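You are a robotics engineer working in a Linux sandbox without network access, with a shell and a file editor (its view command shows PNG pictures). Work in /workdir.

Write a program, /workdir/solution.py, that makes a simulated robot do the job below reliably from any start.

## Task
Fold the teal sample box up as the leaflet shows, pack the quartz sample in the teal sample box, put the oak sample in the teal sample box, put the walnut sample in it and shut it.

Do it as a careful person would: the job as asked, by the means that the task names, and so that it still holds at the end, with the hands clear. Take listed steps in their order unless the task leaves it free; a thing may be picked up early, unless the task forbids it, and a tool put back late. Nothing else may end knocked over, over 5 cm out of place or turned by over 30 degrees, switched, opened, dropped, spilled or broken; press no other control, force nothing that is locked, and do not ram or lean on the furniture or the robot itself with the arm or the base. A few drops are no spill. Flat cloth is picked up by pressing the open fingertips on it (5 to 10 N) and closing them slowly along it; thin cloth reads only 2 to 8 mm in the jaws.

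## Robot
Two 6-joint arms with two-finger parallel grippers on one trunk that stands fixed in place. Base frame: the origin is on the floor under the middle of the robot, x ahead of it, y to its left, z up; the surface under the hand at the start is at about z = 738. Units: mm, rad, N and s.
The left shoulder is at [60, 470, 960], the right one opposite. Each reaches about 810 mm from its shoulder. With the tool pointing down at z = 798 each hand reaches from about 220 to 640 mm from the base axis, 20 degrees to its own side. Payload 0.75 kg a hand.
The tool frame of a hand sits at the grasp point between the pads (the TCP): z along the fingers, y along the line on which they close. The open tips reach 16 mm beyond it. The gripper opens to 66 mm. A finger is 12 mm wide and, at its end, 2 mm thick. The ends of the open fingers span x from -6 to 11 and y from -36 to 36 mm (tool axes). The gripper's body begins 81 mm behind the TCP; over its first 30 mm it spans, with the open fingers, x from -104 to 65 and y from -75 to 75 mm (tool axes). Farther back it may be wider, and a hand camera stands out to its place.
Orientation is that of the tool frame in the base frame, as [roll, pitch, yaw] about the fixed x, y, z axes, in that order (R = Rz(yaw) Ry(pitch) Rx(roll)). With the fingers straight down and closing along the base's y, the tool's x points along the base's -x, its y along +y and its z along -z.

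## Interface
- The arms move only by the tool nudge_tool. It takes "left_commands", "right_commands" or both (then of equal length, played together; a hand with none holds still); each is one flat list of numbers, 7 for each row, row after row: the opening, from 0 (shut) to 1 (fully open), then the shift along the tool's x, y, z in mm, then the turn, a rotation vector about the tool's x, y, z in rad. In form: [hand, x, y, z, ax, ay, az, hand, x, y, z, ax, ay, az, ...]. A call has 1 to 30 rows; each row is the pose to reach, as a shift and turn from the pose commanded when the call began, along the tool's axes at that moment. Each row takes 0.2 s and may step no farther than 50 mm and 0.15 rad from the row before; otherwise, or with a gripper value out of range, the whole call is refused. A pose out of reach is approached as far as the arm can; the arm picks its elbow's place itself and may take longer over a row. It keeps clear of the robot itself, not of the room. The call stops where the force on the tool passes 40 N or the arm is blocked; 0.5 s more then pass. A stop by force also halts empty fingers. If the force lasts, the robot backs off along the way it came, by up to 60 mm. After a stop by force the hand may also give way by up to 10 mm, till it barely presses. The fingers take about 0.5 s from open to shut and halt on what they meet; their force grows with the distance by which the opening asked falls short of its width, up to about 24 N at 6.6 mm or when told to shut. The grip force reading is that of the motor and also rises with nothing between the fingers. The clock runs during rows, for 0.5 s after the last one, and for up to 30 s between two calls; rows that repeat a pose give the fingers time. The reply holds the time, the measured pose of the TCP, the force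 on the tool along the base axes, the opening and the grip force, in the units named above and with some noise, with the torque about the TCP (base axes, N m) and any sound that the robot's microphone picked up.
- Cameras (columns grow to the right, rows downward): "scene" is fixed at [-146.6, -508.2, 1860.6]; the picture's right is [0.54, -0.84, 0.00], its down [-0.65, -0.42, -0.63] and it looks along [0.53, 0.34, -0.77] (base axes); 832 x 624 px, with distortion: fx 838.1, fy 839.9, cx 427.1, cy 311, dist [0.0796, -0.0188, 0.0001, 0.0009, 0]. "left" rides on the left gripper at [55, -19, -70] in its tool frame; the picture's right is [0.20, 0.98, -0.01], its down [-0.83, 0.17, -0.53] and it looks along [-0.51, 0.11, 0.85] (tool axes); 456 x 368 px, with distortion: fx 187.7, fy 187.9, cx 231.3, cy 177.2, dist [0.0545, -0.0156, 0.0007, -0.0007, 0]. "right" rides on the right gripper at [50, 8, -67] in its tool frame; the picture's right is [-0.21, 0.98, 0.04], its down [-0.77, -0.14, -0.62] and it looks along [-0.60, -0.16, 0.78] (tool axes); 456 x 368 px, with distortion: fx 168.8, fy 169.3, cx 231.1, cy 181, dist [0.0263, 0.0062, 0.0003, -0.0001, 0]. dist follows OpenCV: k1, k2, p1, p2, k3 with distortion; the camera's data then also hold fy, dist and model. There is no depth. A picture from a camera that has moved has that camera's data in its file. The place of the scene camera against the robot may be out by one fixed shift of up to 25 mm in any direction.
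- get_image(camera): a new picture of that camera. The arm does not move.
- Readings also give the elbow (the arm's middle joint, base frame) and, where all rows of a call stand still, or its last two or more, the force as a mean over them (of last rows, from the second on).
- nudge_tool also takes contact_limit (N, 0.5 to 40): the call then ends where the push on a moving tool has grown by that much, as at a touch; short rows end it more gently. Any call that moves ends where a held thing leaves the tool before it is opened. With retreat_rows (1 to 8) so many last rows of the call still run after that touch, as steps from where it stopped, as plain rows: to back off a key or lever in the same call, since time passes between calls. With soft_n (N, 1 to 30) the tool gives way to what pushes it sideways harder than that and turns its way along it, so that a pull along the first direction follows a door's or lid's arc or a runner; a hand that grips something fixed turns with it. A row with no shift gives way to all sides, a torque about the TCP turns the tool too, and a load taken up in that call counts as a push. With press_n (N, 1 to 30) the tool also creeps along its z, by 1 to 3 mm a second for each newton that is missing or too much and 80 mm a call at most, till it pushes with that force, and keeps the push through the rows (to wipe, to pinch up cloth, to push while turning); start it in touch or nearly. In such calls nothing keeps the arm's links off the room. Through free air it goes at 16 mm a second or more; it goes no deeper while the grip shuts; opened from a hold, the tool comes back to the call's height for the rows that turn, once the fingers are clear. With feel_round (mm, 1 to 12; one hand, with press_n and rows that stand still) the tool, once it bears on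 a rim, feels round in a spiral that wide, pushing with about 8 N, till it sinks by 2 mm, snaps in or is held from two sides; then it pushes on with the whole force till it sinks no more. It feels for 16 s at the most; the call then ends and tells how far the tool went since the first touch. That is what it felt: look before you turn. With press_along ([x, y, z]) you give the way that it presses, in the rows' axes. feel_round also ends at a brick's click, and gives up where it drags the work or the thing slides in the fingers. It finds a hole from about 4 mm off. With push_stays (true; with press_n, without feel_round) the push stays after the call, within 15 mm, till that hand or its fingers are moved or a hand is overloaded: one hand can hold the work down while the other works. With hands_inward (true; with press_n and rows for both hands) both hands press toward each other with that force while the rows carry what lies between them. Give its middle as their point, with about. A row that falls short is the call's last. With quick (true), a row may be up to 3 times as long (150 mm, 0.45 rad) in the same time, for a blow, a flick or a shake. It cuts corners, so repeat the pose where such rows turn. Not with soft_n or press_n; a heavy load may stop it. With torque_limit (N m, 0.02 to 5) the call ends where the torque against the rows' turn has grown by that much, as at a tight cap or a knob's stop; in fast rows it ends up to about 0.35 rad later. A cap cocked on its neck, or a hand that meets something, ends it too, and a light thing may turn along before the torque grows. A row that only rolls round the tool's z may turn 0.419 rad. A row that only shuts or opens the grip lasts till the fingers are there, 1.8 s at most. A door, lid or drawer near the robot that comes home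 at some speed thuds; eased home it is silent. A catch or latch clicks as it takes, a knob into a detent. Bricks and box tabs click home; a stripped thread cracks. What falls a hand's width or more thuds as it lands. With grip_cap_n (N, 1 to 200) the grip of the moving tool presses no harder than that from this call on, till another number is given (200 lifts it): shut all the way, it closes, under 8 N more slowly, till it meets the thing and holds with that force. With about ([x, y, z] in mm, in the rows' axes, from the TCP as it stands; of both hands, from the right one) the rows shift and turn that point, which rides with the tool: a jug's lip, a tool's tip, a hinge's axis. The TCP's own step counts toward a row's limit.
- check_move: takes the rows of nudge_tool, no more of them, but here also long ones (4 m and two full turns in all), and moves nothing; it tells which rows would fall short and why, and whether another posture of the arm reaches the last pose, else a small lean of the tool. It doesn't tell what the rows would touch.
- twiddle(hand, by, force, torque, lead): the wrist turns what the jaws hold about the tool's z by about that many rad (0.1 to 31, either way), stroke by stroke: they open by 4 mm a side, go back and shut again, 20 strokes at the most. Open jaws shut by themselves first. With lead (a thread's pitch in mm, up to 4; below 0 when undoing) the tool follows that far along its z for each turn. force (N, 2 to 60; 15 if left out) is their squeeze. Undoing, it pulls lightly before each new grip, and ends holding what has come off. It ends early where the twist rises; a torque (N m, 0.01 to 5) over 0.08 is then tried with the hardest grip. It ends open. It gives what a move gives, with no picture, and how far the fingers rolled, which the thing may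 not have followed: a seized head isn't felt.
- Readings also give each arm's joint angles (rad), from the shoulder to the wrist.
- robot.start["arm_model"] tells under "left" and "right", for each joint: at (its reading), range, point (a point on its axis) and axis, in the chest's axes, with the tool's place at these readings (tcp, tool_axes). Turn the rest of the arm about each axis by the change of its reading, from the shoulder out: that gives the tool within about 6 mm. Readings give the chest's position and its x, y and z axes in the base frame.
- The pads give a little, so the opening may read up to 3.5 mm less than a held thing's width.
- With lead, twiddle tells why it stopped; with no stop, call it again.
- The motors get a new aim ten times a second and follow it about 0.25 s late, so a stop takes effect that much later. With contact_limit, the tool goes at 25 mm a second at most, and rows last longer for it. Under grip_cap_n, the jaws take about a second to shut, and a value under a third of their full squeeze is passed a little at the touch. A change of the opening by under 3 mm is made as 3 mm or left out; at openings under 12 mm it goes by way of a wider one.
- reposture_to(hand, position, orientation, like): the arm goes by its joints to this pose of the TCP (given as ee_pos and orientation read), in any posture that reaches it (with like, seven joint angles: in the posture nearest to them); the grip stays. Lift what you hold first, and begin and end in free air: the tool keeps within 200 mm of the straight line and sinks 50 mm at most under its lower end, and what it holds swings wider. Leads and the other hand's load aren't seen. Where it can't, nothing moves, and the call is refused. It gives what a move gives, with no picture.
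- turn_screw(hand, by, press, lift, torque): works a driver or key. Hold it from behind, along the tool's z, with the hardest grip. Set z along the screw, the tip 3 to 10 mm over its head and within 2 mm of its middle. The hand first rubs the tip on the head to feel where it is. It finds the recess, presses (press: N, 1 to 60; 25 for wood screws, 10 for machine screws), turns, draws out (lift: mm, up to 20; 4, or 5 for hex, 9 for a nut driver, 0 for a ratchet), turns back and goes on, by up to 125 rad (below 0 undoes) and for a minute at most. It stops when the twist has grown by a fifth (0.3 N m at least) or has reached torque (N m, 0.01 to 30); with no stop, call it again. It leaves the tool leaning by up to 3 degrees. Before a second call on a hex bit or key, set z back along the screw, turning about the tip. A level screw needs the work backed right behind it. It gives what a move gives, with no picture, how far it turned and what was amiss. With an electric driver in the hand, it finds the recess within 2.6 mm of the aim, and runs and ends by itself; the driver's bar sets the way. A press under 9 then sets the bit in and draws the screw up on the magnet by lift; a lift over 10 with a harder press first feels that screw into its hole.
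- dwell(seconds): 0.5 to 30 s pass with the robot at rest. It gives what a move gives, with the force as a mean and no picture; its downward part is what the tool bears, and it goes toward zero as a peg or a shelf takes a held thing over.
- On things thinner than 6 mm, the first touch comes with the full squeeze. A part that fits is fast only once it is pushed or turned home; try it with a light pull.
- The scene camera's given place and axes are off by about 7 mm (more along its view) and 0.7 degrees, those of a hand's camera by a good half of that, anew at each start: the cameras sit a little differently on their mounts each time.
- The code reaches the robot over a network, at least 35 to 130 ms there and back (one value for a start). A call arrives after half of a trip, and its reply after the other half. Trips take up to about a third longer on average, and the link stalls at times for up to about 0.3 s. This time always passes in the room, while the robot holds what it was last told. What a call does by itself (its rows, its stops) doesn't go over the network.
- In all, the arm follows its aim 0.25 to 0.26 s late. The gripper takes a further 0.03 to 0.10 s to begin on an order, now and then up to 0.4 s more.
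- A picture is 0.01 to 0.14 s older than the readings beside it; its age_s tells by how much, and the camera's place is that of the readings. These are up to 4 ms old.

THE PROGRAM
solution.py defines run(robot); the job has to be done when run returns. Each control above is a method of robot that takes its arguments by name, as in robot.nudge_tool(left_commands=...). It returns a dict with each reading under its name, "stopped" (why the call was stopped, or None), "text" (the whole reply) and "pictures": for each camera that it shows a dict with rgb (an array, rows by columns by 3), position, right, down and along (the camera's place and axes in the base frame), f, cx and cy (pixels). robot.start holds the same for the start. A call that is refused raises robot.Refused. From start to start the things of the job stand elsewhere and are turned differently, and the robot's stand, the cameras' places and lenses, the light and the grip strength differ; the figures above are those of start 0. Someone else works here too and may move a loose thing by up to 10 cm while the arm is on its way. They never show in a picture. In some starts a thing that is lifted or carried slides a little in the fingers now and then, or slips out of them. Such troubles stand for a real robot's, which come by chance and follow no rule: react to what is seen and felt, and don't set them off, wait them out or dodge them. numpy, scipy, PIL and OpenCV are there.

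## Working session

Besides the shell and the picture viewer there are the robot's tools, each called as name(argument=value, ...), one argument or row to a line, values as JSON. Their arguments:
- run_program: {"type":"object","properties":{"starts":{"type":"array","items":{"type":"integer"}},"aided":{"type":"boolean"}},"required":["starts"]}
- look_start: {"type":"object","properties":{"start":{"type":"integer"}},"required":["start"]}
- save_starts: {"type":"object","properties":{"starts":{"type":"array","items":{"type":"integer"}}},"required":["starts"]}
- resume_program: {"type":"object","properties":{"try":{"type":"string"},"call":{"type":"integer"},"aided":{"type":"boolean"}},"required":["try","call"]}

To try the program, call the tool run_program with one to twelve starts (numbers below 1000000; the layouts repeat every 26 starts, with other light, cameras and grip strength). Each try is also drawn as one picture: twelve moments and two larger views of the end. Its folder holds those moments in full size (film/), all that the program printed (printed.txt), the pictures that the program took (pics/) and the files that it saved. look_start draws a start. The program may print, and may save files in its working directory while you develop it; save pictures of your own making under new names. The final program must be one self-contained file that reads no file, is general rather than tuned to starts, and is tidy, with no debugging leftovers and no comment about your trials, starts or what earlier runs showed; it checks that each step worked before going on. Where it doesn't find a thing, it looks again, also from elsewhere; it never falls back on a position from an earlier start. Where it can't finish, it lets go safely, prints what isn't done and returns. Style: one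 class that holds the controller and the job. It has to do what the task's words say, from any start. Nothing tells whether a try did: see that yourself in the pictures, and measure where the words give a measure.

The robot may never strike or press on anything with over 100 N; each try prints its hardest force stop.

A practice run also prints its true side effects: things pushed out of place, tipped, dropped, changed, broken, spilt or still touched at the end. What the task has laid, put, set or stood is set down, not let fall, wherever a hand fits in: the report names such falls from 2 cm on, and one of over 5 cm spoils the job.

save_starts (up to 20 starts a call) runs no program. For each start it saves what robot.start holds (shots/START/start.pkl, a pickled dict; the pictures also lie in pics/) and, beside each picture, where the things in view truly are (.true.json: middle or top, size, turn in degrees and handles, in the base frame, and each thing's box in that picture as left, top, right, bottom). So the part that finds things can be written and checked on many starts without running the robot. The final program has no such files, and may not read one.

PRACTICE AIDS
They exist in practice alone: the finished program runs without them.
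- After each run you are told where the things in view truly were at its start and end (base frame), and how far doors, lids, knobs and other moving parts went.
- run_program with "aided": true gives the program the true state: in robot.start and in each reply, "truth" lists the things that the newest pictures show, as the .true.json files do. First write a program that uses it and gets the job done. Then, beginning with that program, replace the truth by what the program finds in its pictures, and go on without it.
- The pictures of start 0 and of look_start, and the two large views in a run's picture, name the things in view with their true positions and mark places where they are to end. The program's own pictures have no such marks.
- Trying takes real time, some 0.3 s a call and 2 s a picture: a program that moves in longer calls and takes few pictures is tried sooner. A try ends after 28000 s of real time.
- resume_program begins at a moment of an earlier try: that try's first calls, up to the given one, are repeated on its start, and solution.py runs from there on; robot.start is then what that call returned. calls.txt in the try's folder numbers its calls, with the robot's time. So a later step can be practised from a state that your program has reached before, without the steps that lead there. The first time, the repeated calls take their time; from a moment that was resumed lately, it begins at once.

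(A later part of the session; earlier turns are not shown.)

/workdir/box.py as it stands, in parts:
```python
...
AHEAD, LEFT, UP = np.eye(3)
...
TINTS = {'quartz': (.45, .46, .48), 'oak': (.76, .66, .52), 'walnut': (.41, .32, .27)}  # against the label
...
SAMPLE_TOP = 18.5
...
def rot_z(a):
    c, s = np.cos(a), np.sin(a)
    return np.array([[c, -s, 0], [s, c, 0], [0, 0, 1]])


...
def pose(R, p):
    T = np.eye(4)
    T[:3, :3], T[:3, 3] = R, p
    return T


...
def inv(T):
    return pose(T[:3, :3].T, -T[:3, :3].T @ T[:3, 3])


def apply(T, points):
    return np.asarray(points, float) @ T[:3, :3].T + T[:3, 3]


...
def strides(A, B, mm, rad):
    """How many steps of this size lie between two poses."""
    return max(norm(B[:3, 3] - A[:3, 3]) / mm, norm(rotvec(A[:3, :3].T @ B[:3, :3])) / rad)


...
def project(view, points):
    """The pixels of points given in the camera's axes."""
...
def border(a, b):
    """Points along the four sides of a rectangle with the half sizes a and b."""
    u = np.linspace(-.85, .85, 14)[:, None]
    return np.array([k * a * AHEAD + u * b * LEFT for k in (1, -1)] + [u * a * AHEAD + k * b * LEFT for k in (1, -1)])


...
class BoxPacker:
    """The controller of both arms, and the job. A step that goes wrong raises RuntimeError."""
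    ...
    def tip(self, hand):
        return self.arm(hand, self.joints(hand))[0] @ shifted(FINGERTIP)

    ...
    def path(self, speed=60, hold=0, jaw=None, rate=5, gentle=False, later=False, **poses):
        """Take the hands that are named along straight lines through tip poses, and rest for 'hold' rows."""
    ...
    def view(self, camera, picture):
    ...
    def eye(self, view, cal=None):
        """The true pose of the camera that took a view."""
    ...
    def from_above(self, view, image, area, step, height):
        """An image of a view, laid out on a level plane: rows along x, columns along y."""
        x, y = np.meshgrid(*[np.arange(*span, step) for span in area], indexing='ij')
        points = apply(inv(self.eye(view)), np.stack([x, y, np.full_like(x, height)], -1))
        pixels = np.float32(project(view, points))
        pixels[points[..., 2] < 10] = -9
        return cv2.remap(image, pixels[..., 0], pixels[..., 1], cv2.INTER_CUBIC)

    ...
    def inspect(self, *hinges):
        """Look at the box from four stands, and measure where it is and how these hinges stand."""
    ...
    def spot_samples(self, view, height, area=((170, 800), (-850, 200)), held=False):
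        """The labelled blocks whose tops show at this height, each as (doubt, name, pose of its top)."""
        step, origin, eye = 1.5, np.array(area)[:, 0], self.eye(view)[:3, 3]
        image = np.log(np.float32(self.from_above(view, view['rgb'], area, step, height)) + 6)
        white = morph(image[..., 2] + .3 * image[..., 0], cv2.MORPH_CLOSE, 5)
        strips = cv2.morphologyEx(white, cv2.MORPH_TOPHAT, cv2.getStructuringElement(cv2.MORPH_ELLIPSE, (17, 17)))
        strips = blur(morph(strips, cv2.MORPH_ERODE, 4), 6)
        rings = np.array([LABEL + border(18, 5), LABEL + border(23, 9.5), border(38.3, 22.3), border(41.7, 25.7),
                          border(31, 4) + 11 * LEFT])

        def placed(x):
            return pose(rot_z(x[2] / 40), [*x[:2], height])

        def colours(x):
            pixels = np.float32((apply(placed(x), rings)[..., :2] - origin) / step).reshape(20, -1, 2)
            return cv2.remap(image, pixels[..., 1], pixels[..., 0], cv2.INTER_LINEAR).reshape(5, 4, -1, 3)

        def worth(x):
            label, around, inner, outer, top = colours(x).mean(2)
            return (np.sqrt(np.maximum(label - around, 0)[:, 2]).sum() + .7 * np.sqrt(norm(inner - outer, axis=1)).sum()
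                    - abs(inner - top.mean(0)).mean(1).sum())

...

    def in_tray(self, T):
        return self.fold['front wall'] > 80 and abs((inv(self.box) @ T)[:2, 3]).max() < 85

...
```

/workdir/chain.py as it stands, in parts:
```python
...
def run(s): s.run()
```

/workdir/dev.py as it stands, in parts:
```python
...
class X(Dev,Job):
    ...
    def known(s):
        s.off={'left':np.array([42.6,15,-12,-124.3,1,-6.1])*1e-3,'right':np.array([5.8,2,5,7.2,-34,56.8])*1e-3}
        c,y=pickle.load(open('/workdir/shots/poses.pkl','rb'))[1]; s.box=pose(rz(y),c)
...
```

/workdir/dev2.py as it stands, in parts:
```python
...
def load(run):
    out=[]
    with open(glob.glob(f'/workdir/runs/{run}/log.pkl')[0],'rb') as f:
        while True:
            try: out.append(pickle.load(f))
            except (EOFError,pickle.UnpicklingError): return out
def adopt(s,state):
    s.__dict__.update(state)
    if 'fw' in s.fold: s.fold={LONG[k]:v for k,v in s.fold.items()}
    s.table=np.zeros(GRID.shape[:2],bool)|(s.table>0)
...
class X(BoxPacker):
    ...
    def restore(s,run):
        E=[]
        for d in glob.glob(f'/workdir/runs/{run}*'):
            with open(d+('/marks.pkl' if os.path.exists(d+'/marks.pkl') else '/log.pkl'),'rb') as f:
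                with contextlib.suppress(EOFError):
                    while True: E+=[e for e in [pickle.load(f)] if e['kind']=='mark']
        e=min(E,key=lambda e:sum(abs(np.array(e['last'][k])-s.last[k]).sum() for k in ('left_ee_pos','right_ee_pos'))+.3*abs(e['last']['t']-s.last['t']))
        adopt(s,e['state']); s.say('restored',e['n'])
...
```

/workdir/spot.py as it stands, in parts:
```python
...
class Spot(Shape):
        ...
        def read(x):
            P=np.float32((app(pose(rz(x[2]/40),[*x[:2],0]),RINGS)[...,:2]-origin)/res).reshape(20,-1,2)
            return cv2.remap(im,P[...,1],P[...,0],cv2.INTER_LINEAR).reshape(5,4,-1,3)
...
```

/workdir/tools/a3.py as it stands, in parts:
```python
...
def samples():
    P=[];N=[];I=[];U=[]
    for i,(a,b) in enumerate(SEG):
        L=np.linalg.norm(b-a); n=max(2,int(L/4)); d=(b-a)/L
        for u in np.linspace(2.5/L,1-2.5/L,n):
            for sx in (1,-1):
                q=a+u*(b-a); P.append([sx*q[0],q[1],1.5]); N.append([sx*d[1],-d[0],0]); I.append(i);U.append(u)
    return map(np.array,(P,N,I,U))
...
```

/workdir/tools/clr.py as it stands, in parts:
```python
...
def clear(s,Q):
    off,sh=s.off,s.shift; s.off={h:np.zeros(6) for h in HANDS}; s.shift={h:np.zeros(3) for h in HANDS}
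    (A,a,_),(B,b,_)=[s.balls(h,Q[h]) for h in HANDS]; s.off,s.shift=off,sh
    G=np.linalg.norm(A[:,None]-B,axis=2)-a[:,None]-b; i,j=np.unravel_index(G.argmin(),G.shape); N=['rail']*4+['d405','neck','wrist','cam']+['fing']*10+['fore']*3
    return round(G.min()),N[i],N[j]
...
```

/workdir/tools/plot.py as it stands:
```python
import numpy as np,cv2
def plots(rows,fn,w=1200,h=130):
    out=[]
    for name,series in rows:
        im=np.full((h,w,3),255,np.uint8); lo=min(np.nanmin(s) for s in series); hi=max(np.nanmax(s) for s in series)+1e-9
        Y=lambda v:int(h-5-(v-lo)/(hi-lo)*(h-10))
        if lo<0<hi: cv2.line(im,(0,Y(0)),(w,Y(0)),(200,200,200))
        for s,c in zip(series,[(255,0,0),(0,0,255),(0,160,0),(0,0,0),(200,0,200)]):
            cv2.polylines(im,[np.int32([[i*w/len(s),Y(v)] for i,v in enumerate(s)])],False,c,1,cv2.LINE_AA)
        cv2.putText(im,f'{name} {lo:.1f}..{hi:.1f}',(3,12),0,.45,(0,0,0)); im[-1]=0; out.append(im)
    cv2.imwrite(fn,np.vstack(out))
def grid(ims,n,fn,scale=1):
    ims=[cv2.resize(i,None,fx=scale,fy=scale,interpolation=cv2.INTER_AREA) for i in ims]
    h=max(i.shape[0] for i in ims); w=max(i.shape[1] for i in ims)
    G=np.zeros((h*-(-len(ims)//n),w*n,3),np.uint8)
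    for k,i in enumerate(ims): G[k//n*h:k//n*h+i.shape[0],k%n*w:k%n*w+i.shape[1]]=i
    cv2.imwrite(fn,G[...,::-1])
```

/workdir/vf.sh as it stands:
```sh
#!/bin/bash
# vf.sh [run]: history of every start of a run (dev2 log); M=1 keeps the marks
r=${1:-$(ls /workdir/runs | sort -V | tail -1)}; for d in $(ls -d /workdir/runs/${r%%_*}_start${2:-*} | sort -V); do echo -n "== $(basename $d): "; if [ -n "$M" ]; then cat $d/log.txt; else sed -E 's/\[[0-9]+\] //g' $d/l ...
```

```bash
cd /workdir && ./vf.sh 084
```

```text
== 084_start2: cal0.95 cal0.96 cal0.98 poke+17 Ls:88 preRs:4/9 poke+16 Rs:83 Rs:90 Rfe:88 Lfe:88 drag: poke-0 fw?:0,wt0 poke+4 fw:35/45,wt15/6 fw:49,wt11 (325 heard: click, click) roll_front:fw91,wt88 Rbe:92 Lbe:89 drag: preRw:3 drag: poke+15 Rw:96 preLw:5 poke-39 Lw?:38 Lw:92 poke+33 flap:57 lift_lid:bw12/17,5/-0,X+3 raise_back:bw26/31,lid9/4,X+3 :X+3 put_inq slid-0/0 put_inq: put_ino slid-/1 put_ino: put_inw slid-/-0 put_inw: put_inw slid-/-2 tuck_lid:bw88,103/92,flap57/87 <774 ! The box is folded, packed and shut.> END 774 
== 084_start5: cal0.89 cal0.91 parkw slid-/0 parkq slid-/3 cal0.97 poke+23 Ls:87 preRs:5/9 poke+19 Rs:84 Rs:90 Rfe:88/91 Lfe:84 Lfe:92 poke+4 fw:38/45,wt13/6 fw:44/48,wt13/9 (326 heard: click, click) roll_front:fw91,wt93/90 drag: Rbe:92 Lbe:86 Lbe:93 <425 ! drag: stopped in row 8 (left hand): the force on the tool passed its limit at 40 N> drag?: drag: preRw:3 poke+16 Rw:98 preLw:2/6,X+3 poke-41 Lw?:40 Lw:94,X+3 drag:X+3 poke+21 flap:55 lift_lid:bw13/16,3/-0,X+3 raise_back:bw30,lid2,X+3 :X+3 put_inq slid-2/0 put_inq:X+3 put_ino slid-/-0 put_ino:X+3 <754 ! Stopped: the walnut sample is not to be seen. Not done: pack the walnut sample, shut the box.> END 754 
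== 084_start7: cal0.95 cal0.98 parkq slid-1/1 parko slid-/-0 parkw slid-/1 cal0.99 poke+29 Ls:88 preRs:10 Rs:84 Rs:90 Rfe:90 Lfe:85 Lfe:92 poke+4 fw:38/45,wt13/6 fw:33/48,wt22/9 fw:30,wt18/15 (347 heard: click, click) roll_front:fw92/90,wt92/90 drag: Rbe:89 Lbe:90 drag: preRw:4 drag: poke+19 Rw:98 preLw:2/6 poke-41 Lw?:40 Lw:94 poke+38 flap:58 lift_lid:bw16,0 raise_back:bw28/31,lid7/4 : <686 ! Stopped: the quartz sample is not to be seen. Not done: pack the quartz sample, pack the oak sample, pack the walnut sample, shut the box.> END 686 
== 084_start8: cal0.87 cal0.91 parko slid-/-1 cal0.94 poke+12 Ls:84 <130 ! fold flat: stopped in row 2 (right hand): the force on the tool passed its limit at 42 N> Ls?:94 drag: preRs:12/9 Rs:82 Rs:90 Rfe:86 Lfe:90 poke+3 fw:38/45,wt13/7 fw:50,wt9 (355 heard: click, click) roll_front:fw88,wt66/90 Rbe:91 Lbe:89 drag: preRw:2 poke+19 Rw:96 preLw:1/6 poke-40 Lw?:37/40 Lw:48 Lw:55 Lw:90 poke+21 flap:58 lift_lid:bw16,0 raise_back:bw30,lid3 : put_inq (701 quartz moved 74) <702 ! put in: no hold on the quartz sample> put_inq?: put_inq slid2/-0 put_inq: put_ino slid-/0 put_ino: put_inw slid-/-2 tilt5 put_inw: put_inw slid-/0 tuck_lid:bw90,100/93,flap58/87 <854 ! The box is folded, packed and shut.> END 854 
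== 084_start9: cal0.99 cal0.97 parkw <35 ! park: the walnut sample does not stay where it was seen> parkw <63 ! park: the walnut sample does not stay where it was seen> parkw <91 ! park: the walnut sample does not stay where it was seen> parkw <119 ! park: the walnut sample does not stay where it was seen> parkw <147 ! park: the walnut sample does not stay where it was seen> parkw <175 ! park: the walnut sample does not stay where it was seen> parkw <203 ! park: the walnut sample does not stay where it was seen> parkw <231 ! park: the walnut sample does not stay where it was seen> parkw <259 ! park: the walnut sample does not stay where it was seen> parkw <287 ! park: the walnut sample does not stay where it was seen> parkw <315 ! park: the walnut sample does not stay where it was seen> parkw <343 ! park: the walnut sample does not stay where it was seen> <354 ! Stopped: a sample stays in the way. Not done: lay out the flat box, fold the box up, pack the quartz sample, pack the oak sample, pack the walnut samp> END 354 
== 084_start10: cal0.91 cal0.90 parko slid-/2 parkw slid-/0 parkq slid-1/4 cal0.91 poke+28 Ls:87 preRs:6/8 poke+20 Rs:84 Rs:89 Rfe:89 Lfe:87/90 poke+4 fw:42/45,wt10/6 (307 left tool) (312 heard: click, click) roll_front:fw90,wt86/90 drag: Rbe:90 Lbe:87 Lbe:94 drag: preRw:2/5,X+4 drag:X+4 poke+16 Rw:97,X+3 preLw:3/6,X+3 poke-42 Lw?:44,X+3 Lw:92,X+4 poke+31 flap:60/57,X+3 lift_lid:bw16,0,X+3 raise_back:bw28,lid3,X+4 :X+4 put_inq slid-1/0 put_inq:X+4 put_ino slid-/-1 put_ino:X+4 put_inw <727 ! put in: the walnut sample does not stay where it was seen> put_inw?:X+4 put_inw <764 ! put in: the walnut sample does not stay where it was seen> put_inw?:X+4 put_inw slid-/1 tuck_lid:bw90/88,94,flap60/87,X+4 <841 ! The box is folded, packed and shut.> END 841 
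```

```bash
cd /workdir && cat > tools/ds.py <<'EOF'
# ds.py run.. : dataset of views with true samples -> /tmp/ds_<run>.pkl
import sys; sys.path.insert(0,'/workdir'); sys.path.insert(0,'/workdir/tools')
from m2 import *
def build(run):
    L=load(run); s=BoxPacker(Fake); s.gauge=np.eye(4); out=[]; known={}
    for e in L[1:]:
        if e['kind']!='pic': continue
        s.last=e['last']; adopt(s,e['state'])
        if not s.cal['right'].any(): continue
        v=s.view(e['cam'],e['r']['pictures'][e['cam']]); tr={t['name'][:-7]:t for t in e['r'].get('truth',[]) if t['name'].endswith(' sample')}
        known.update(tr)
        out.append(dict(n=e['n'],view=v,shown=set(tr),truth=dict(known),state={k:s.__dict__[k] for k in('cal','mount','box','fold','gauge','carrying','samples')},last={k:x for k,x in e['last'].items() if k not in('pictures','truth')},run=run))
    pickle.dump(out,open(f'/tmp/ds_{run}.pkl','wb')); return out
if __name__=='__main__':
    for r in sys.argv[1:]:
        o=build(r); print(r,len(o))
    print(o[5]['truth'])
EOF
python3 tools/ds.py 084_start{2,5,7,8,9,10}
cat > /tmp/a.py <<'EOF'
import sys; sys.path.insert(0,'/workdir/tools')
from ds import *
from plot import grid
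ims=[]
for run,a,b in(('084_start5',738,754),('084_start7',670,686),('084_start9',15,24)):
    D=[d for d in pickle.load(open(f'/tmp/ds_{run}.pkl','rb')) if a<=d['n']<=b and d['view']['camera']=='right']
    print([d['n'] for d in D]); ims+=[d['view']['rgb'] for d in D[:4]]
grid(ims,4,'/workdir/pics/a.png',.9)
EOF
python3 /tmp/a.py
```

```text
084_start2 190
084_start5 190
084_start7 165
084_start8 205
084_start9 174
084_start10 224
{'quartz': {'name': 'quartz sample', 'centre': [505.0, -158.0, 744.0], 'size': [80.0, 48.0, 20.0], 'yaw': -180.0, 'tilt': 0, 'foot_top_z': [734.0, 754.0]}, 'oak': {'name': 'oak sample', 'centre': [399.0, -270.0, 744.0], 'size': [80.0, 48.0, 20.0], 'yaw': 115.0, 'tilt': 0, 'foot_top_z': [734.0, 754.0]}, 'walnut': {'name': 'walnut sample', 'centre': [355.0, -81.0, 744.0], 'size': [80.0, 48.0, 20.0], 'yaw': -114.0, 'tilt': 0, 'foot_top_z': [734.0, 754.0]}}
[738, 741, 744, 747, 750]
[670, 673, 676, 679, 682]
[15, 17, 19, 22, 24]
```

View /workdir/pics/a.png

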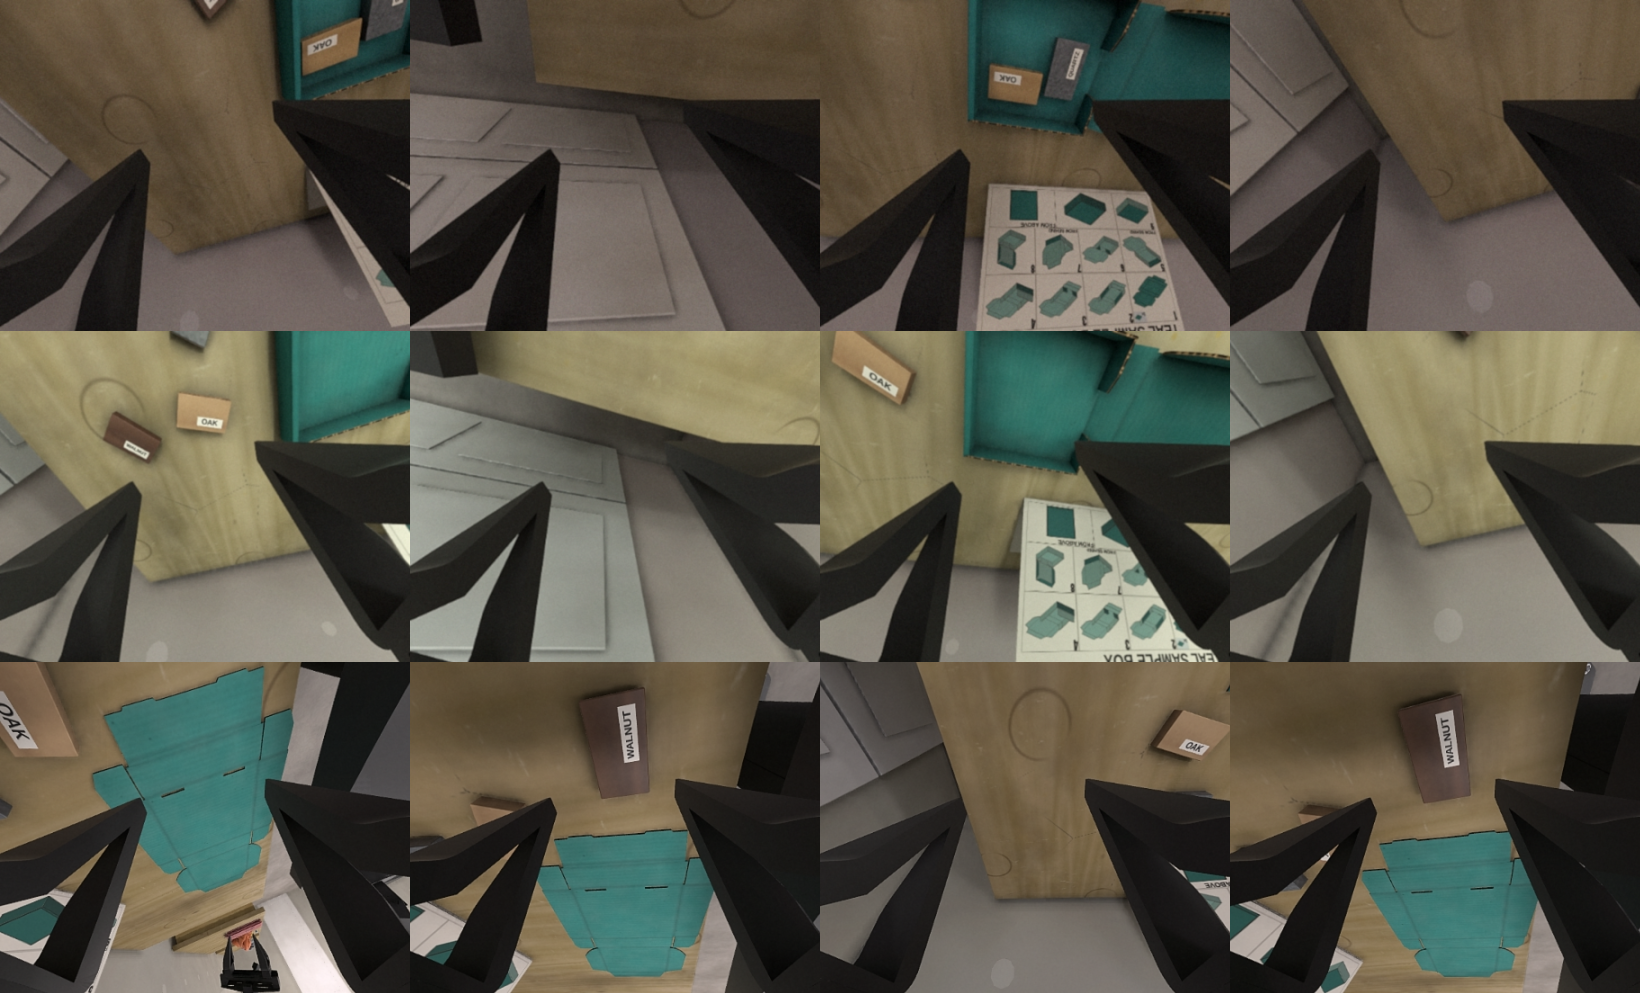

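```bash
cd /workdir && cat > tools/feat.py <<'EOF'
# feat.py run.. : candidates' features against the truth -> /tmp/ft_<run>.pkl
import sys,inspect,textwrap; sys.path.insert(0,'/workdir/tools')
from ds import *
import box
src=textwrap.dedent(inspect.getsource(BoxPacker.spot_samples))
src=re.sub(r'\n( +)if contrast >',r'\n\1LOG.append(dict({k:v for k,v in locals().items() if np.isscalar(v)},T=placed(x),off=off,dark=outer.max(2).min()))\n\1if contrast >',src)
box.LOG=[]; exec(src,box.__dict__)
def true_pose(d,n):
    t=d['truth'][n]; return d['state']['gauge']@pose(rot_z(np.radians(t['yaw'])),np.add(t['centre'],[0,0,10]))
def setup(s,d): s.__dict__.update(d['state']); s.last=d['last']
if __name__=='__main__':
  for run in sys.argv[1:]:
    D=pickle.load(open(f'/tmp/ds_{run}.pkl','rb')); s=BoxPacker(Fake); out=[]; keys=set()
    for i,d in enumerate(D):
        v=d['view']; setup(s,d)
        key=(v['camera'],tuple((s.eye(v)[:3,3]//25)),tuple(tuple(np.array(t['centre'])//10) for t in d['truth'].values()),tuple(np.array(d['last']['right_ee_pos'])//25))
        if v['camera']=='left' or key in keys: continue
        keys.add(key); box.LOG.clear()
        if s.carrying:
            n=min(d['truth'],key=lambda n:norm(true_pose(d,n)[:3,3]-s.tip('right')[:3,3])); T=true_pose(d,n)
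            got=list(box.spot_samples(s,v,T[2,3],[(m-90,m+90) for m in T[:2,3]],held=True))
        else: got=list(box.spot_samples(s,v,s.box[2,3]+SAMPLE_TOP))
        for c in box.LOG:
            n=min(d['truth'],key=lambda n:norm(true_pose(d,n)[:2,3]-c['T'][:2,3])); E=inv(true_pose(d,n))@c['T']
            out.append(dict(c,run=run,i=i,n=d['n'],cam=v['camera'],true=n,err=norm(E[:2,3]),aerr=np.degrees(np.arctan2(E[1,0],E[0,0])),ok=any((g[2]==c['T']).all() for g in got),dist=norm(s.eye(v)[:3,3]-c['T'][:3,3])))
    pickle.dump(out,open(f'/tmp/ft_{run}.pkl','wb')); print(run,len(keys),len(out),flush=True)
EOF
export OMP_NUM_THREADS=1; time (python3 tools/feat.py 084_start{2,5,7} & python3 tools/feat.py 084_start{8,9,10}; wait)
cat > tools/feat2.py <<'EOF'
import pickle,glob,numpy as np,sys
F=sum((pickle.load(open(f,'rb')) for f in sorted(glob.glob('/tmp/ft_*.pkl'))),[])
K=sys.argv[1:] or ['contrast','uneven','edge','unlike','dark']
good=[c for c in F if c['err']<8 and abs(c['aerr'])<8]; bad=[c for c in F if not(c['err']<8 and abs(c['aerr'])<8)]
def line(c): return f"{c['run'][4:]} {c['n']} {c['cam'][0]} {c['true'][0]}>{c['name'][0]} d{c['dist']:.0f} e{c['err']:.0f}/{c['aerr']:.0f} {'H' if c['held'] else ''} "+' '.join(f'{k[:3]}{c[k]:.2f}' for k in K)
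print(len(good),sum(c['ok'] for c in good),len(bad),sum(c['ok'] for c in bad),'misnamed',sum(c['true']!=c['name'] for c in good))
for cam in('right','scene'):
  for k in K: print(cam,k,np.percentile([c[k] for c in good if c['cam']==cam],[0,1,5,50,95,99,100]).round(2))
print('missed'); [print(line(c)) for c in good if not c['ok'] and c['cam']=='right' and c['dist']<260]
print('false'); [print(line(c)) for c in bad if c['ok']]
EOF
python3 tools/feat2.py
```

```text
084_start2 65 902
084_start8 71 1011
084_start9 7 72
084_start5 62 980
084_start10 74 874
084_start7 51 632
551 413 3920 9 misnamed 4
right contrast [-0.19  0.09  0.38  0.65  1.28  1.33  1.34]
right uneven [0.07 0.08 0.08 0.13 0.98 1.2  1.95]
right edge [0.03 0.09 0.14 0.4  1.24 1.59 1.85]
right unlike [0.01 0.01 0.03 0.08 0.2  0.81 0.97]
right dark [1.79 1.79 1.79 3.92 4.64 4.73 4.87]
scene contrast [-0.16 -0.09  0.24  0.71  1.26  1.32  1.32]
scene uneven [0.07 0.08 0.09 0.11 0.7  1.15 1.34]
scene edge [0.13 0.14 0.17 0.48 1.15 1.32 1.49]
scene unlike [0.01 0.02 0.02 0.05 0.12 0.42 0.69]
scene dark [2.36 2.41 2.63 3.89 4.37 4.42 4.44]
missed
start10 23 r o>o d80 e2/-1 H con0.64 une0.43 edg0.53 unl0.15 dar1.79
start10 30 r q>q d243 e3/3  con0.59 une0.10 edg0.33 unl0.06 dar1.79
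start10 35 r w>w d82 e5/0 H con1.04 une0.35 edg0.48 unl0.15 dar2.81
start10 47 r q>q d81 e6/8 H con0.66 une0.25 edg0.27 unl0.24 dar2.83
start10 52 r q>q d173 e5/0  con0.74 une0.11 edg0.27 unl0.13 dar1.79
start10 660 r q>q d79 e1/-0 H con0.70 une0.25 edg1.04 unl0.25 dar1.79
start10 690 r o>w d79 e2/-1 H con0.45 une0.54 edg1.19 unl0.20 dar1.79
start10 709 r w>w d163 e2/2  con1.05 une0.25 edg0.45 unl0.11 dar1.79
start10 788 r w>w d79 e1/1 H con0.80 une0.47 edg0.69 unl0.06 dar2.52
start10 793 r w>w d177 e1/0  con0.97 une0.32 edg1.47 unl0.10 dar2.16
start10 793 r o>o d196 e1/1  con0.69 une0.45 edg1.39 unl0.12 dar1.95
start2 12 r q>q d253 e6/0  con-0.02 une0.61 edg0.16 unl0.23 dar3.30
start2 667 r o>o d85 e7/0 H con-0.19 une0.42 edg0.62 unl0.08 dar3.00
start2 672 r q>q d211 e2/-1  con0.56 une0.90 edg0.58 unl0.06 dar2.86
start2 672 r o>o d178 e1/1  con0.58 une0.28 edg1.77 unl0.06 dar2.96
start2 718 r w>w d81 e1/-0 H con0.89 une0.61 edg1.13 unl0.22 dar2.23
start2 723 r w>w d178 e1/-0  con1.03 une0.29 edg0.99 unl0.11 dar2.77
start2 723 r o>o d185 e1/0  con0.61 une0.33 edg1.14 unl0.18 dar3.25
start5 22 r w>w d75 e1/0 H con1.23 une0.41 edg0.58 unl0.07 dar2.87
start5 29 r o>o d208 e3/2  con0.61 une0.89 edg0.41 unl0.16 dar3.34
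start5 34 r q>q d74 e3/4 H con0.64 une0.26 edg0.31 unl0.29 dar2.88
start5 510 r w>w d257 e7/8  con0.74 une1.01 edg0.11 unl0.81 dar3.00
start5 681 r w>w d256 e6/-2  con0.82 une0.99 edg0.10 unl0.88 dar2.92
start5 705 r w>w d256 e6/-3  con0.78 une1.01 edg0.10 unl0.91 dar3.12
start5 721 r o>o d75 e1/1 H con0.62 une0.30 edg0.69 unl0.19 dar2.84
start5 726 r q>q d205 e2/1  con0.55 une0.29 edg0.63 unl0.09 dar3.18
start5 730 r w>w d256 e6/-3  con0.83 une1.01 edg0.10 unl0.88 dar2.99
start7 22 r q>q d83 e2/2 H con0.71 une0.25 edg0.22 unl0.04 dar3.25
start7 34 r o>o d82 e1/4 H con0.54 une0.35 edg0.38 unl0.09 dar3.18
start7 46 r w>w d83 e3/2 H con0.96 une0.37 edg0.65 unl0.15 dar3.22
start8 17 r w>w d219 e4/-0  con1.29 une0.57 edg0.06 unl0.62 dar3.48
start8 22 r o>o d78 e4/0 H con0.55 une0.31 edg0.28 unl0.07 dar3.56
start8 751 r o>w d82 e2/1 H con0.54 une0.46 edg1.21 unl0.28 dar3.07
start8 756 r q>q d181 e1/-1  con0.11 une0.26 edg1.76 unl0.35 dar1.79
start8 776 r w>w d84 e1/2 H con1.18 une0.35 edg0.34 unl0.18 dar2.72
start8 801 r w>w d85 e3/1 H con1.06 une0.50 edg0.89 unl0.12 dar2.38
start8 806 r w>w d180 e2/0  con1.05 une0.29 edg1.22 unl0.03 dar2.89
start8 806 r o>o d186 e1/-0  con0.62 une0.31 edg1.29 unl0.17 dar3.27
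start9 17 r w>w d166 e2/0  con0.92 une0.27 edg0.23 unl0.14 dar3.63
start9 60 r w>w d166 e1/1  con0.90 une0.28 edg0.23 unl0.21 dar3.52
false
start10 9 r w>w d265 e12/-2  con1.25 une0.11 edg0.19 unl0.11 dar3.97
start10 9 r q>q d356 e16/1  con0.62 une0.09 edg0.28 unl0.02 dar4.00
start5 9 r q>q d237 e10/3  con0.54 une0.14 edg0.19 unl0.11 dar3.41
start5 9 r o>o d292 e11/1  con0.62 une0.09 edg0.74 unl0.16 dar3.34
start7 9 r w>w d280 e9/-0  con1.09 une0.12 edg0.52 unl0.09 dar4.11
start7 9 r o>o d251 e8/-1  con0.58 une0.15 edg0.56 unl0.05 dar4.32
start8 9 r w>w d366 e16/1  con1.08 une0.10 edg0.26 unl0.08 dar4.43
start8 9 r o>o d294 e11/-1  con0.58 une0.13 edg0.48 unl0.07 dar4.57
start9 9 r o>o d292 e9/0  con0.61 une0.13 edg0.43 unl0.07 dar4.30
real	0m30.703s
user	0m52.997s
sys	0m1.539s
```

```bash
cd /workdir && cat > tools/feat3.py <<'EOF'
import sys; sys.path.insert(0,'/workdir/tools')
from ds import *
from plot import grid
F=sum((pickle.load(open(f,'rb')) for f in sorted(glob.glob('/tmp/ft_*.pkl'))),[])
s=BoxPacker(Fake); DS={}
def crop(c,text=''):
    if c['run'] not in DS: DS[c['run']]=pickle.load(open(f"/tmp/ds_{c['run']}.pkl",'rb'))
    d=DS[c['run']][c['i']]; s.__dict__.update(d['state']); T=c['T']
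    im=s.from_above(d['view'],d['view']['rgb'],[(m-60,m+59.9) for m in T[:2,3]],.75,T[2,3]).copy()
    for p in apply(T,SAMPLE_CORNERS): cv2.circle(im,tuple(np.int32((p[:2]-T[:2,3]+60)/.75)[::-1]),1,(255,0,0))
    cv2.putText(im,text,(1,10),0,.35,(255,255,0)); return im
if __name__=='__main__':
    good=[c for c in F if c['err']<8 and abs(c['aerr'])<8 and not c['ok'] and c['cam']=='right' and c['dist']<250]
    bad=sorted([c for c in F if (c['err']>20 or abs(c['aerr'])>10) and c['contrast']>.1],key=lambda c:c['uneven']+c['unlike']-.5*min(c['contrast'],.5))[:15]
    grid([crop(c,f"{c['contrast']:.2f} {c['uneven']:.2f} {c['edge']:.2f} {c['unlike']:.2f}") for c in good[:35]+bad],10,'/workdir/pics/a.png')
EOF
python3 tools/feat3.py
```

```text
(no output)
```

View /workdir/pics/a.png

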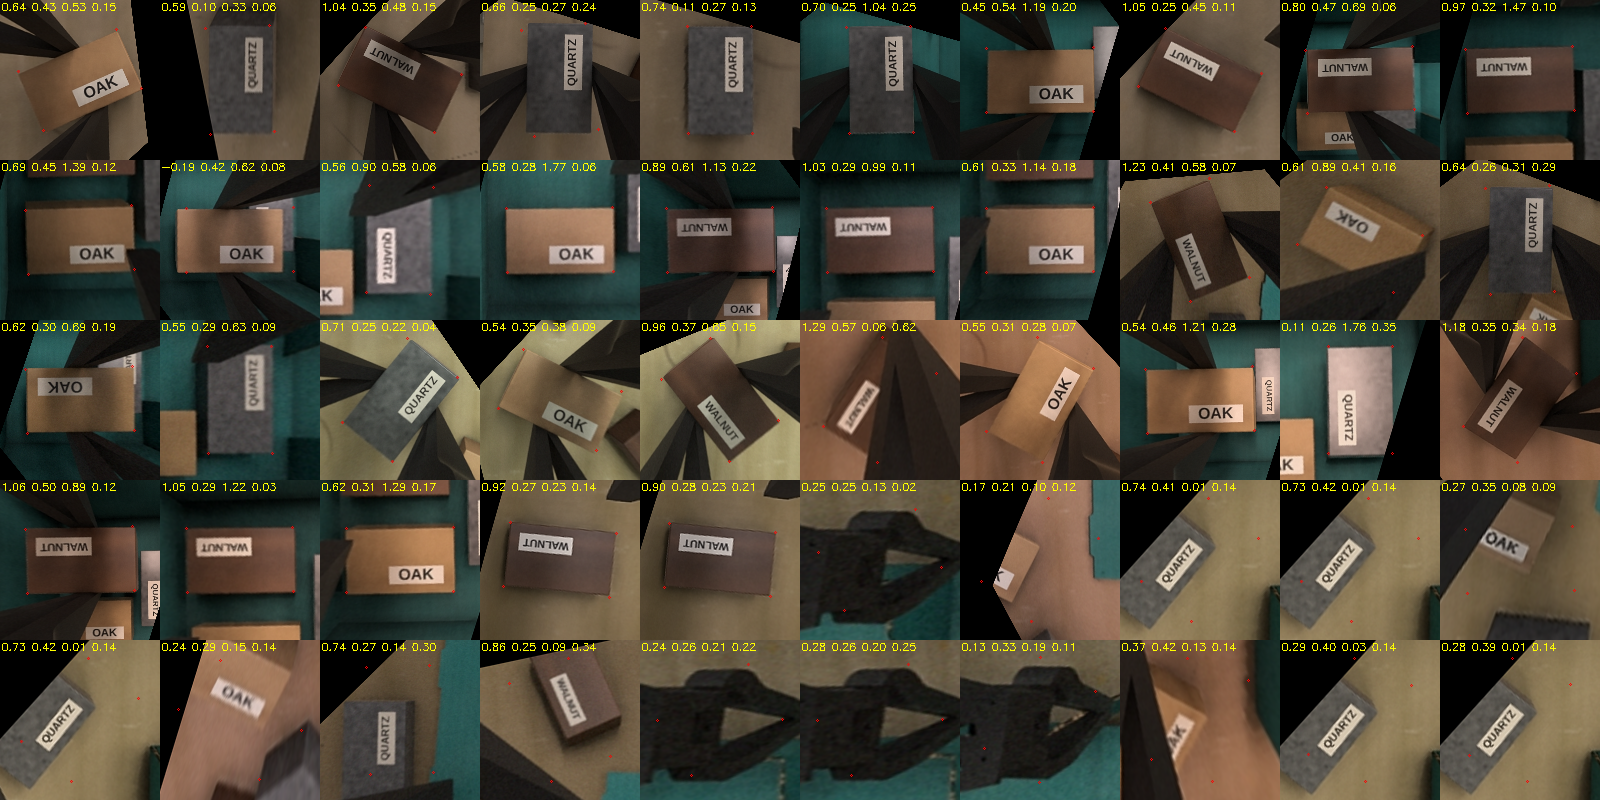

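```bash
cd /workdir && cp box.py box_084.py && python3 - <<'EOF'
import re
s=open('box.py').read()
old=s[s.index("            label, around, inner, outer, top = colours(x)\n"):s.index("    def in_tray")]
new='''            T, (label, around, inner, outer, top) = placed(x), colours(x)
            tint = np.median(around, (0, 1)) - np.percentile(label, 80, axis=(0, 1))
            off = {name: tint - np.log(TINTS[name]) for name in TINTS}
            unlike, name = min((np.hypot(d.mean(), 3 * d.std()), name) for name, d in off.items())
            contrast = (label - around).mean(1)[:, 2].min()
            face = np.concatenate([around, inner, top]).reshape(-1, 3)
            uneven = np.percentile(abs(face - shading @ face), 85)
            edge = np.sort(norm((inner - outer).mean(1), axis=1))[1]
            plain = contrast > .3 and uneven < .19 and outer.max(2).min() > 1.9
            expected = held or name in self.samples and strides(T, self.samples[name], 12, .2) < 1
            if edge > .07 and unlike < .33 and (plain or expected and contrast > .1 and uneven < .45):
                yield norm(eye - T[:3, 3]) / view['f'] + (view['camera'] != 'right') + 5 * (uneven + unlike), name, T

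'''
s=s.replace(old,new)
s=s.replace('''                          border(31, 4) + 11 * LEFT])
''','''                          border(31, 4) + 11 * LEFT])
        u, v, _ = rings[[1, 2, 4]].reshape(-1, 3).T
        smooth = np.c_[u ** 0, u, v, u * u]
        shading = smooth @ np.linalg.pinv(smooth)
''')
open('box.py','w').write(s)
t=open('tools/feat.py').read().replace("if contrast >","if edge >")
open('tools/feat.py','w').write(t)
t=open('tools/feat2.py').read().replace("c['err']<8","c['err']<(18 if c['n']<16 else 8)")
t+='''
for n in('quartz','oak','walnut'): print(n,np.percentile([c['off'][n] for c in good if c['true']==n and c['uneven']<.3],[2,50,98],axis=0).round(2).tolist())
print('near false'); [print(line(c)) for c in sorted([c for c in bad if c['contrast']>.25 and c['edge']>.06 and c['unlike']<.36 and c['dark']>1.9],key=lambda c:c['uneven'])[:8]]
'''
open('tools/feat2.py','w').write(t)
EOF
export OMP_NUM_THREADS=1; (python3 tools/feat.py 084_start{2,5,7} & python3 tools/feat.py 084_start{8,9,10}; wait) >/dev/null; python3 tools/feat2.py
```

```text
562 511 3909 1 misnamed 18
right contrast [-0.19  0.1   0.37  0.65  1.28  1.33  1.34]
right uneven [0.04 0.04 0.04 0.08 0.4  0.51 0.75]
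right edge [0.03 0.09 0.14 0.4  1.22 1.59 1.85]
right unlike [0.   0.01 0.04 0.11 0.32 0.36 0.49]
right dark [1.79 1.79 1.79 3.92 4.64 4.73 4.87]
scene contrast [-0.16 -0.09  0.24  0.71  1.26  1.32  1.32]
scene uneven [0.04 0.05 0.05 0.09 0.25 0.63 0.67]
scene edge [0.13 0.14 0.17 0.48 1.15 1.32 1.49]
scene unlike [0.01 0.04 0.05 0.1  0.15 0.18 0.27]
scene dark [2.36 2.41 2.63 3.89 4.37 4.42 4.44]
missed
start10 52 r q>q d173 e5/0  con0.74 une0.09 edg0.27 unl0.10 dar1.79
start2 12 r q>q d253 e6/0  con-0.02 une0.29 edg0.16 unl0.18 dar3.30
start2 667 r o>o d85 e7/0 H con-0.19 une0.45 edg0.62 unl0.27 dar3.00
start5 510 r w>w d257 e7/8  con0.74 une0.50 edg0.11 unl0.39 dar3.00
start5 681 r w>w d256 e6/-2  con0.82 une0.51 edg0.10 unl0.12 dar2.92
start5 705 r w>w d256 e6/-3  con0.78 une0.49 edg0.10 unl0.17 dar3.12
start5 721 r o>w d75 e1/1 H con0.62 une0.13 edg0.69 unl0.34 dar2.84
start5 730 r w>w d256 e6/-3  con0.83 une0.51 edg0.10 unl0.12 dar2.99
start7 9 r q>q d250 e8/-1  con0.24 une0.29 edg0.16 unl0.01 dar2.76
start8 17 r w>w d219 e4/-0  con1.29 une0.23 edg0.06 unl0.07 dar3.48
start8 756 r q>o d181 e1/-1  con0.11 une0.14 edg1.76 unl0.49 dar1.79
false
start8 776 r w>q d106 e55/35 H con0.11 une0.45 edg0.27 unl0.24 dar1.79
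quartz [[-0.16, -0.16, -0.16], [-0.03, -0.04, -0.06], [0.29, 0.23, 0.18]]
oak [[-0.15, -0.2, -0.2], [-0.08, -0.1, -0.09], [0.01, -0.02, 0.03]]
walnut [[-0.12, -0.13, -0.13], [-0.02, -0.01, -0.01], [0.31, 0.42, 0.49]]
near false
start5 9 r w>q d248 e31/179  con0.86 une0.21 edg0.09 unl0.35 dar3.75
start5 516 s w>q d1068 e182/100  con0.28 une0.31 edg0.20 unl0.26 dar3.09
start7 464 s q>o d853 e126/-146  con0.36 une0.34 edg0.13 unl0.23 dar3.63
start10 261 r o>o d331 e40/-149  con0.32 une0.34 edg0.06 unl0.08 dar3.46
start5 481 s q>q d1574 e327/-65  con0.28 une0.35 edg0.17 unl0.33 dar2.65
start5 716 r q>o d318 e110/76  con0.32 une0.37 edg0.07 unl0.28 dar3.13
start9 12 r o>o d286 e43/-153  con0.27 une0.39 edg0.08 unl0.10 dar3.56
start5 117 s q>q d1534 e281/82  con0.38 une0.39 edg0.12 unl0.18 dar2.74
```

```bash
cd /workdir && python3 - <<'EOF'
t=open('tools/feat.py').read().replace("off=off,","off=off,rings=colours(x),")
open('tools/feat.py','w').write(t)
EOF
export OMP_NUM_THREADS=1; (python3 tools/feat.py 084_start{2,5,7} & python3 tools/feat.py 084_start{8,9,10}; wait) >/dev/null
cat > /tmp/a.py <<'EOF'
import sys; sys.path.insert(0,'/workdir/tools')
from feat3 import *
good=[c for c in F if c['err']<(18 if c['n']<16 else 8) and abs(c['aerr'])<8 and c['uneven']<.45 and c['contrast']>.1]
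ims=[]
for mode in range(3):
    im=np.full((500,500,3),255,np.uint8)
    for c in good:
        label,around,inner,outer,top=c['rings']; w=np.percentile(label,80,axis=(0,1))
        t=np.exp(np.median(np.concatenate([around,top]),(0,1))-w)
        if c['run'] not in DS: crop(c)
        d=DS[c['run']][c['i']]; s.__dict__.update(d['state'])
        P=np.array([[u,v,0] for u in np.arange(-18,18.1,1) for v in(-2,0,2)])+LABEL
        px=np.float32(project(d['view'],apply(inv(s.eye(d['view']))@c['T'],P)))[None]
        g=np.log(cv2.remap(np.float32(d['view']['rgb'][...,1]),px[...,0],px[...,1],cv2.INTER_LINEAR)[0]+6); u=abs(P[:,0]-LABEL[0])
        ink=g[(u>=12)&(u<=15)].mean()-g[u<=9].mean()
        a,b=[(t.mean(),(t[0]-t[2]+.1)/.45),((t[1]-t[2]+.06)/.25,(t[0]-t[2]+.1)/.45),((ink+.2)/.8,(t[0]-t[2]+.1)/.45)][mode]
        cv2.circle(im,(int(500*a),int(500-500*b)),3,dict(quartz=(0,0,255),oak=(0,170,0),walnut=(255,0,0))[c['true']],-1 if c['cam']=='right' else 1)
    for k in range(0,500,100): im[k]=im[:,k]=180
    ims.append(im)
grid(ims,3,'/workdir/pics/a.png')
EOF
python3 /tmp/a.py
```

```text
(no output)
```

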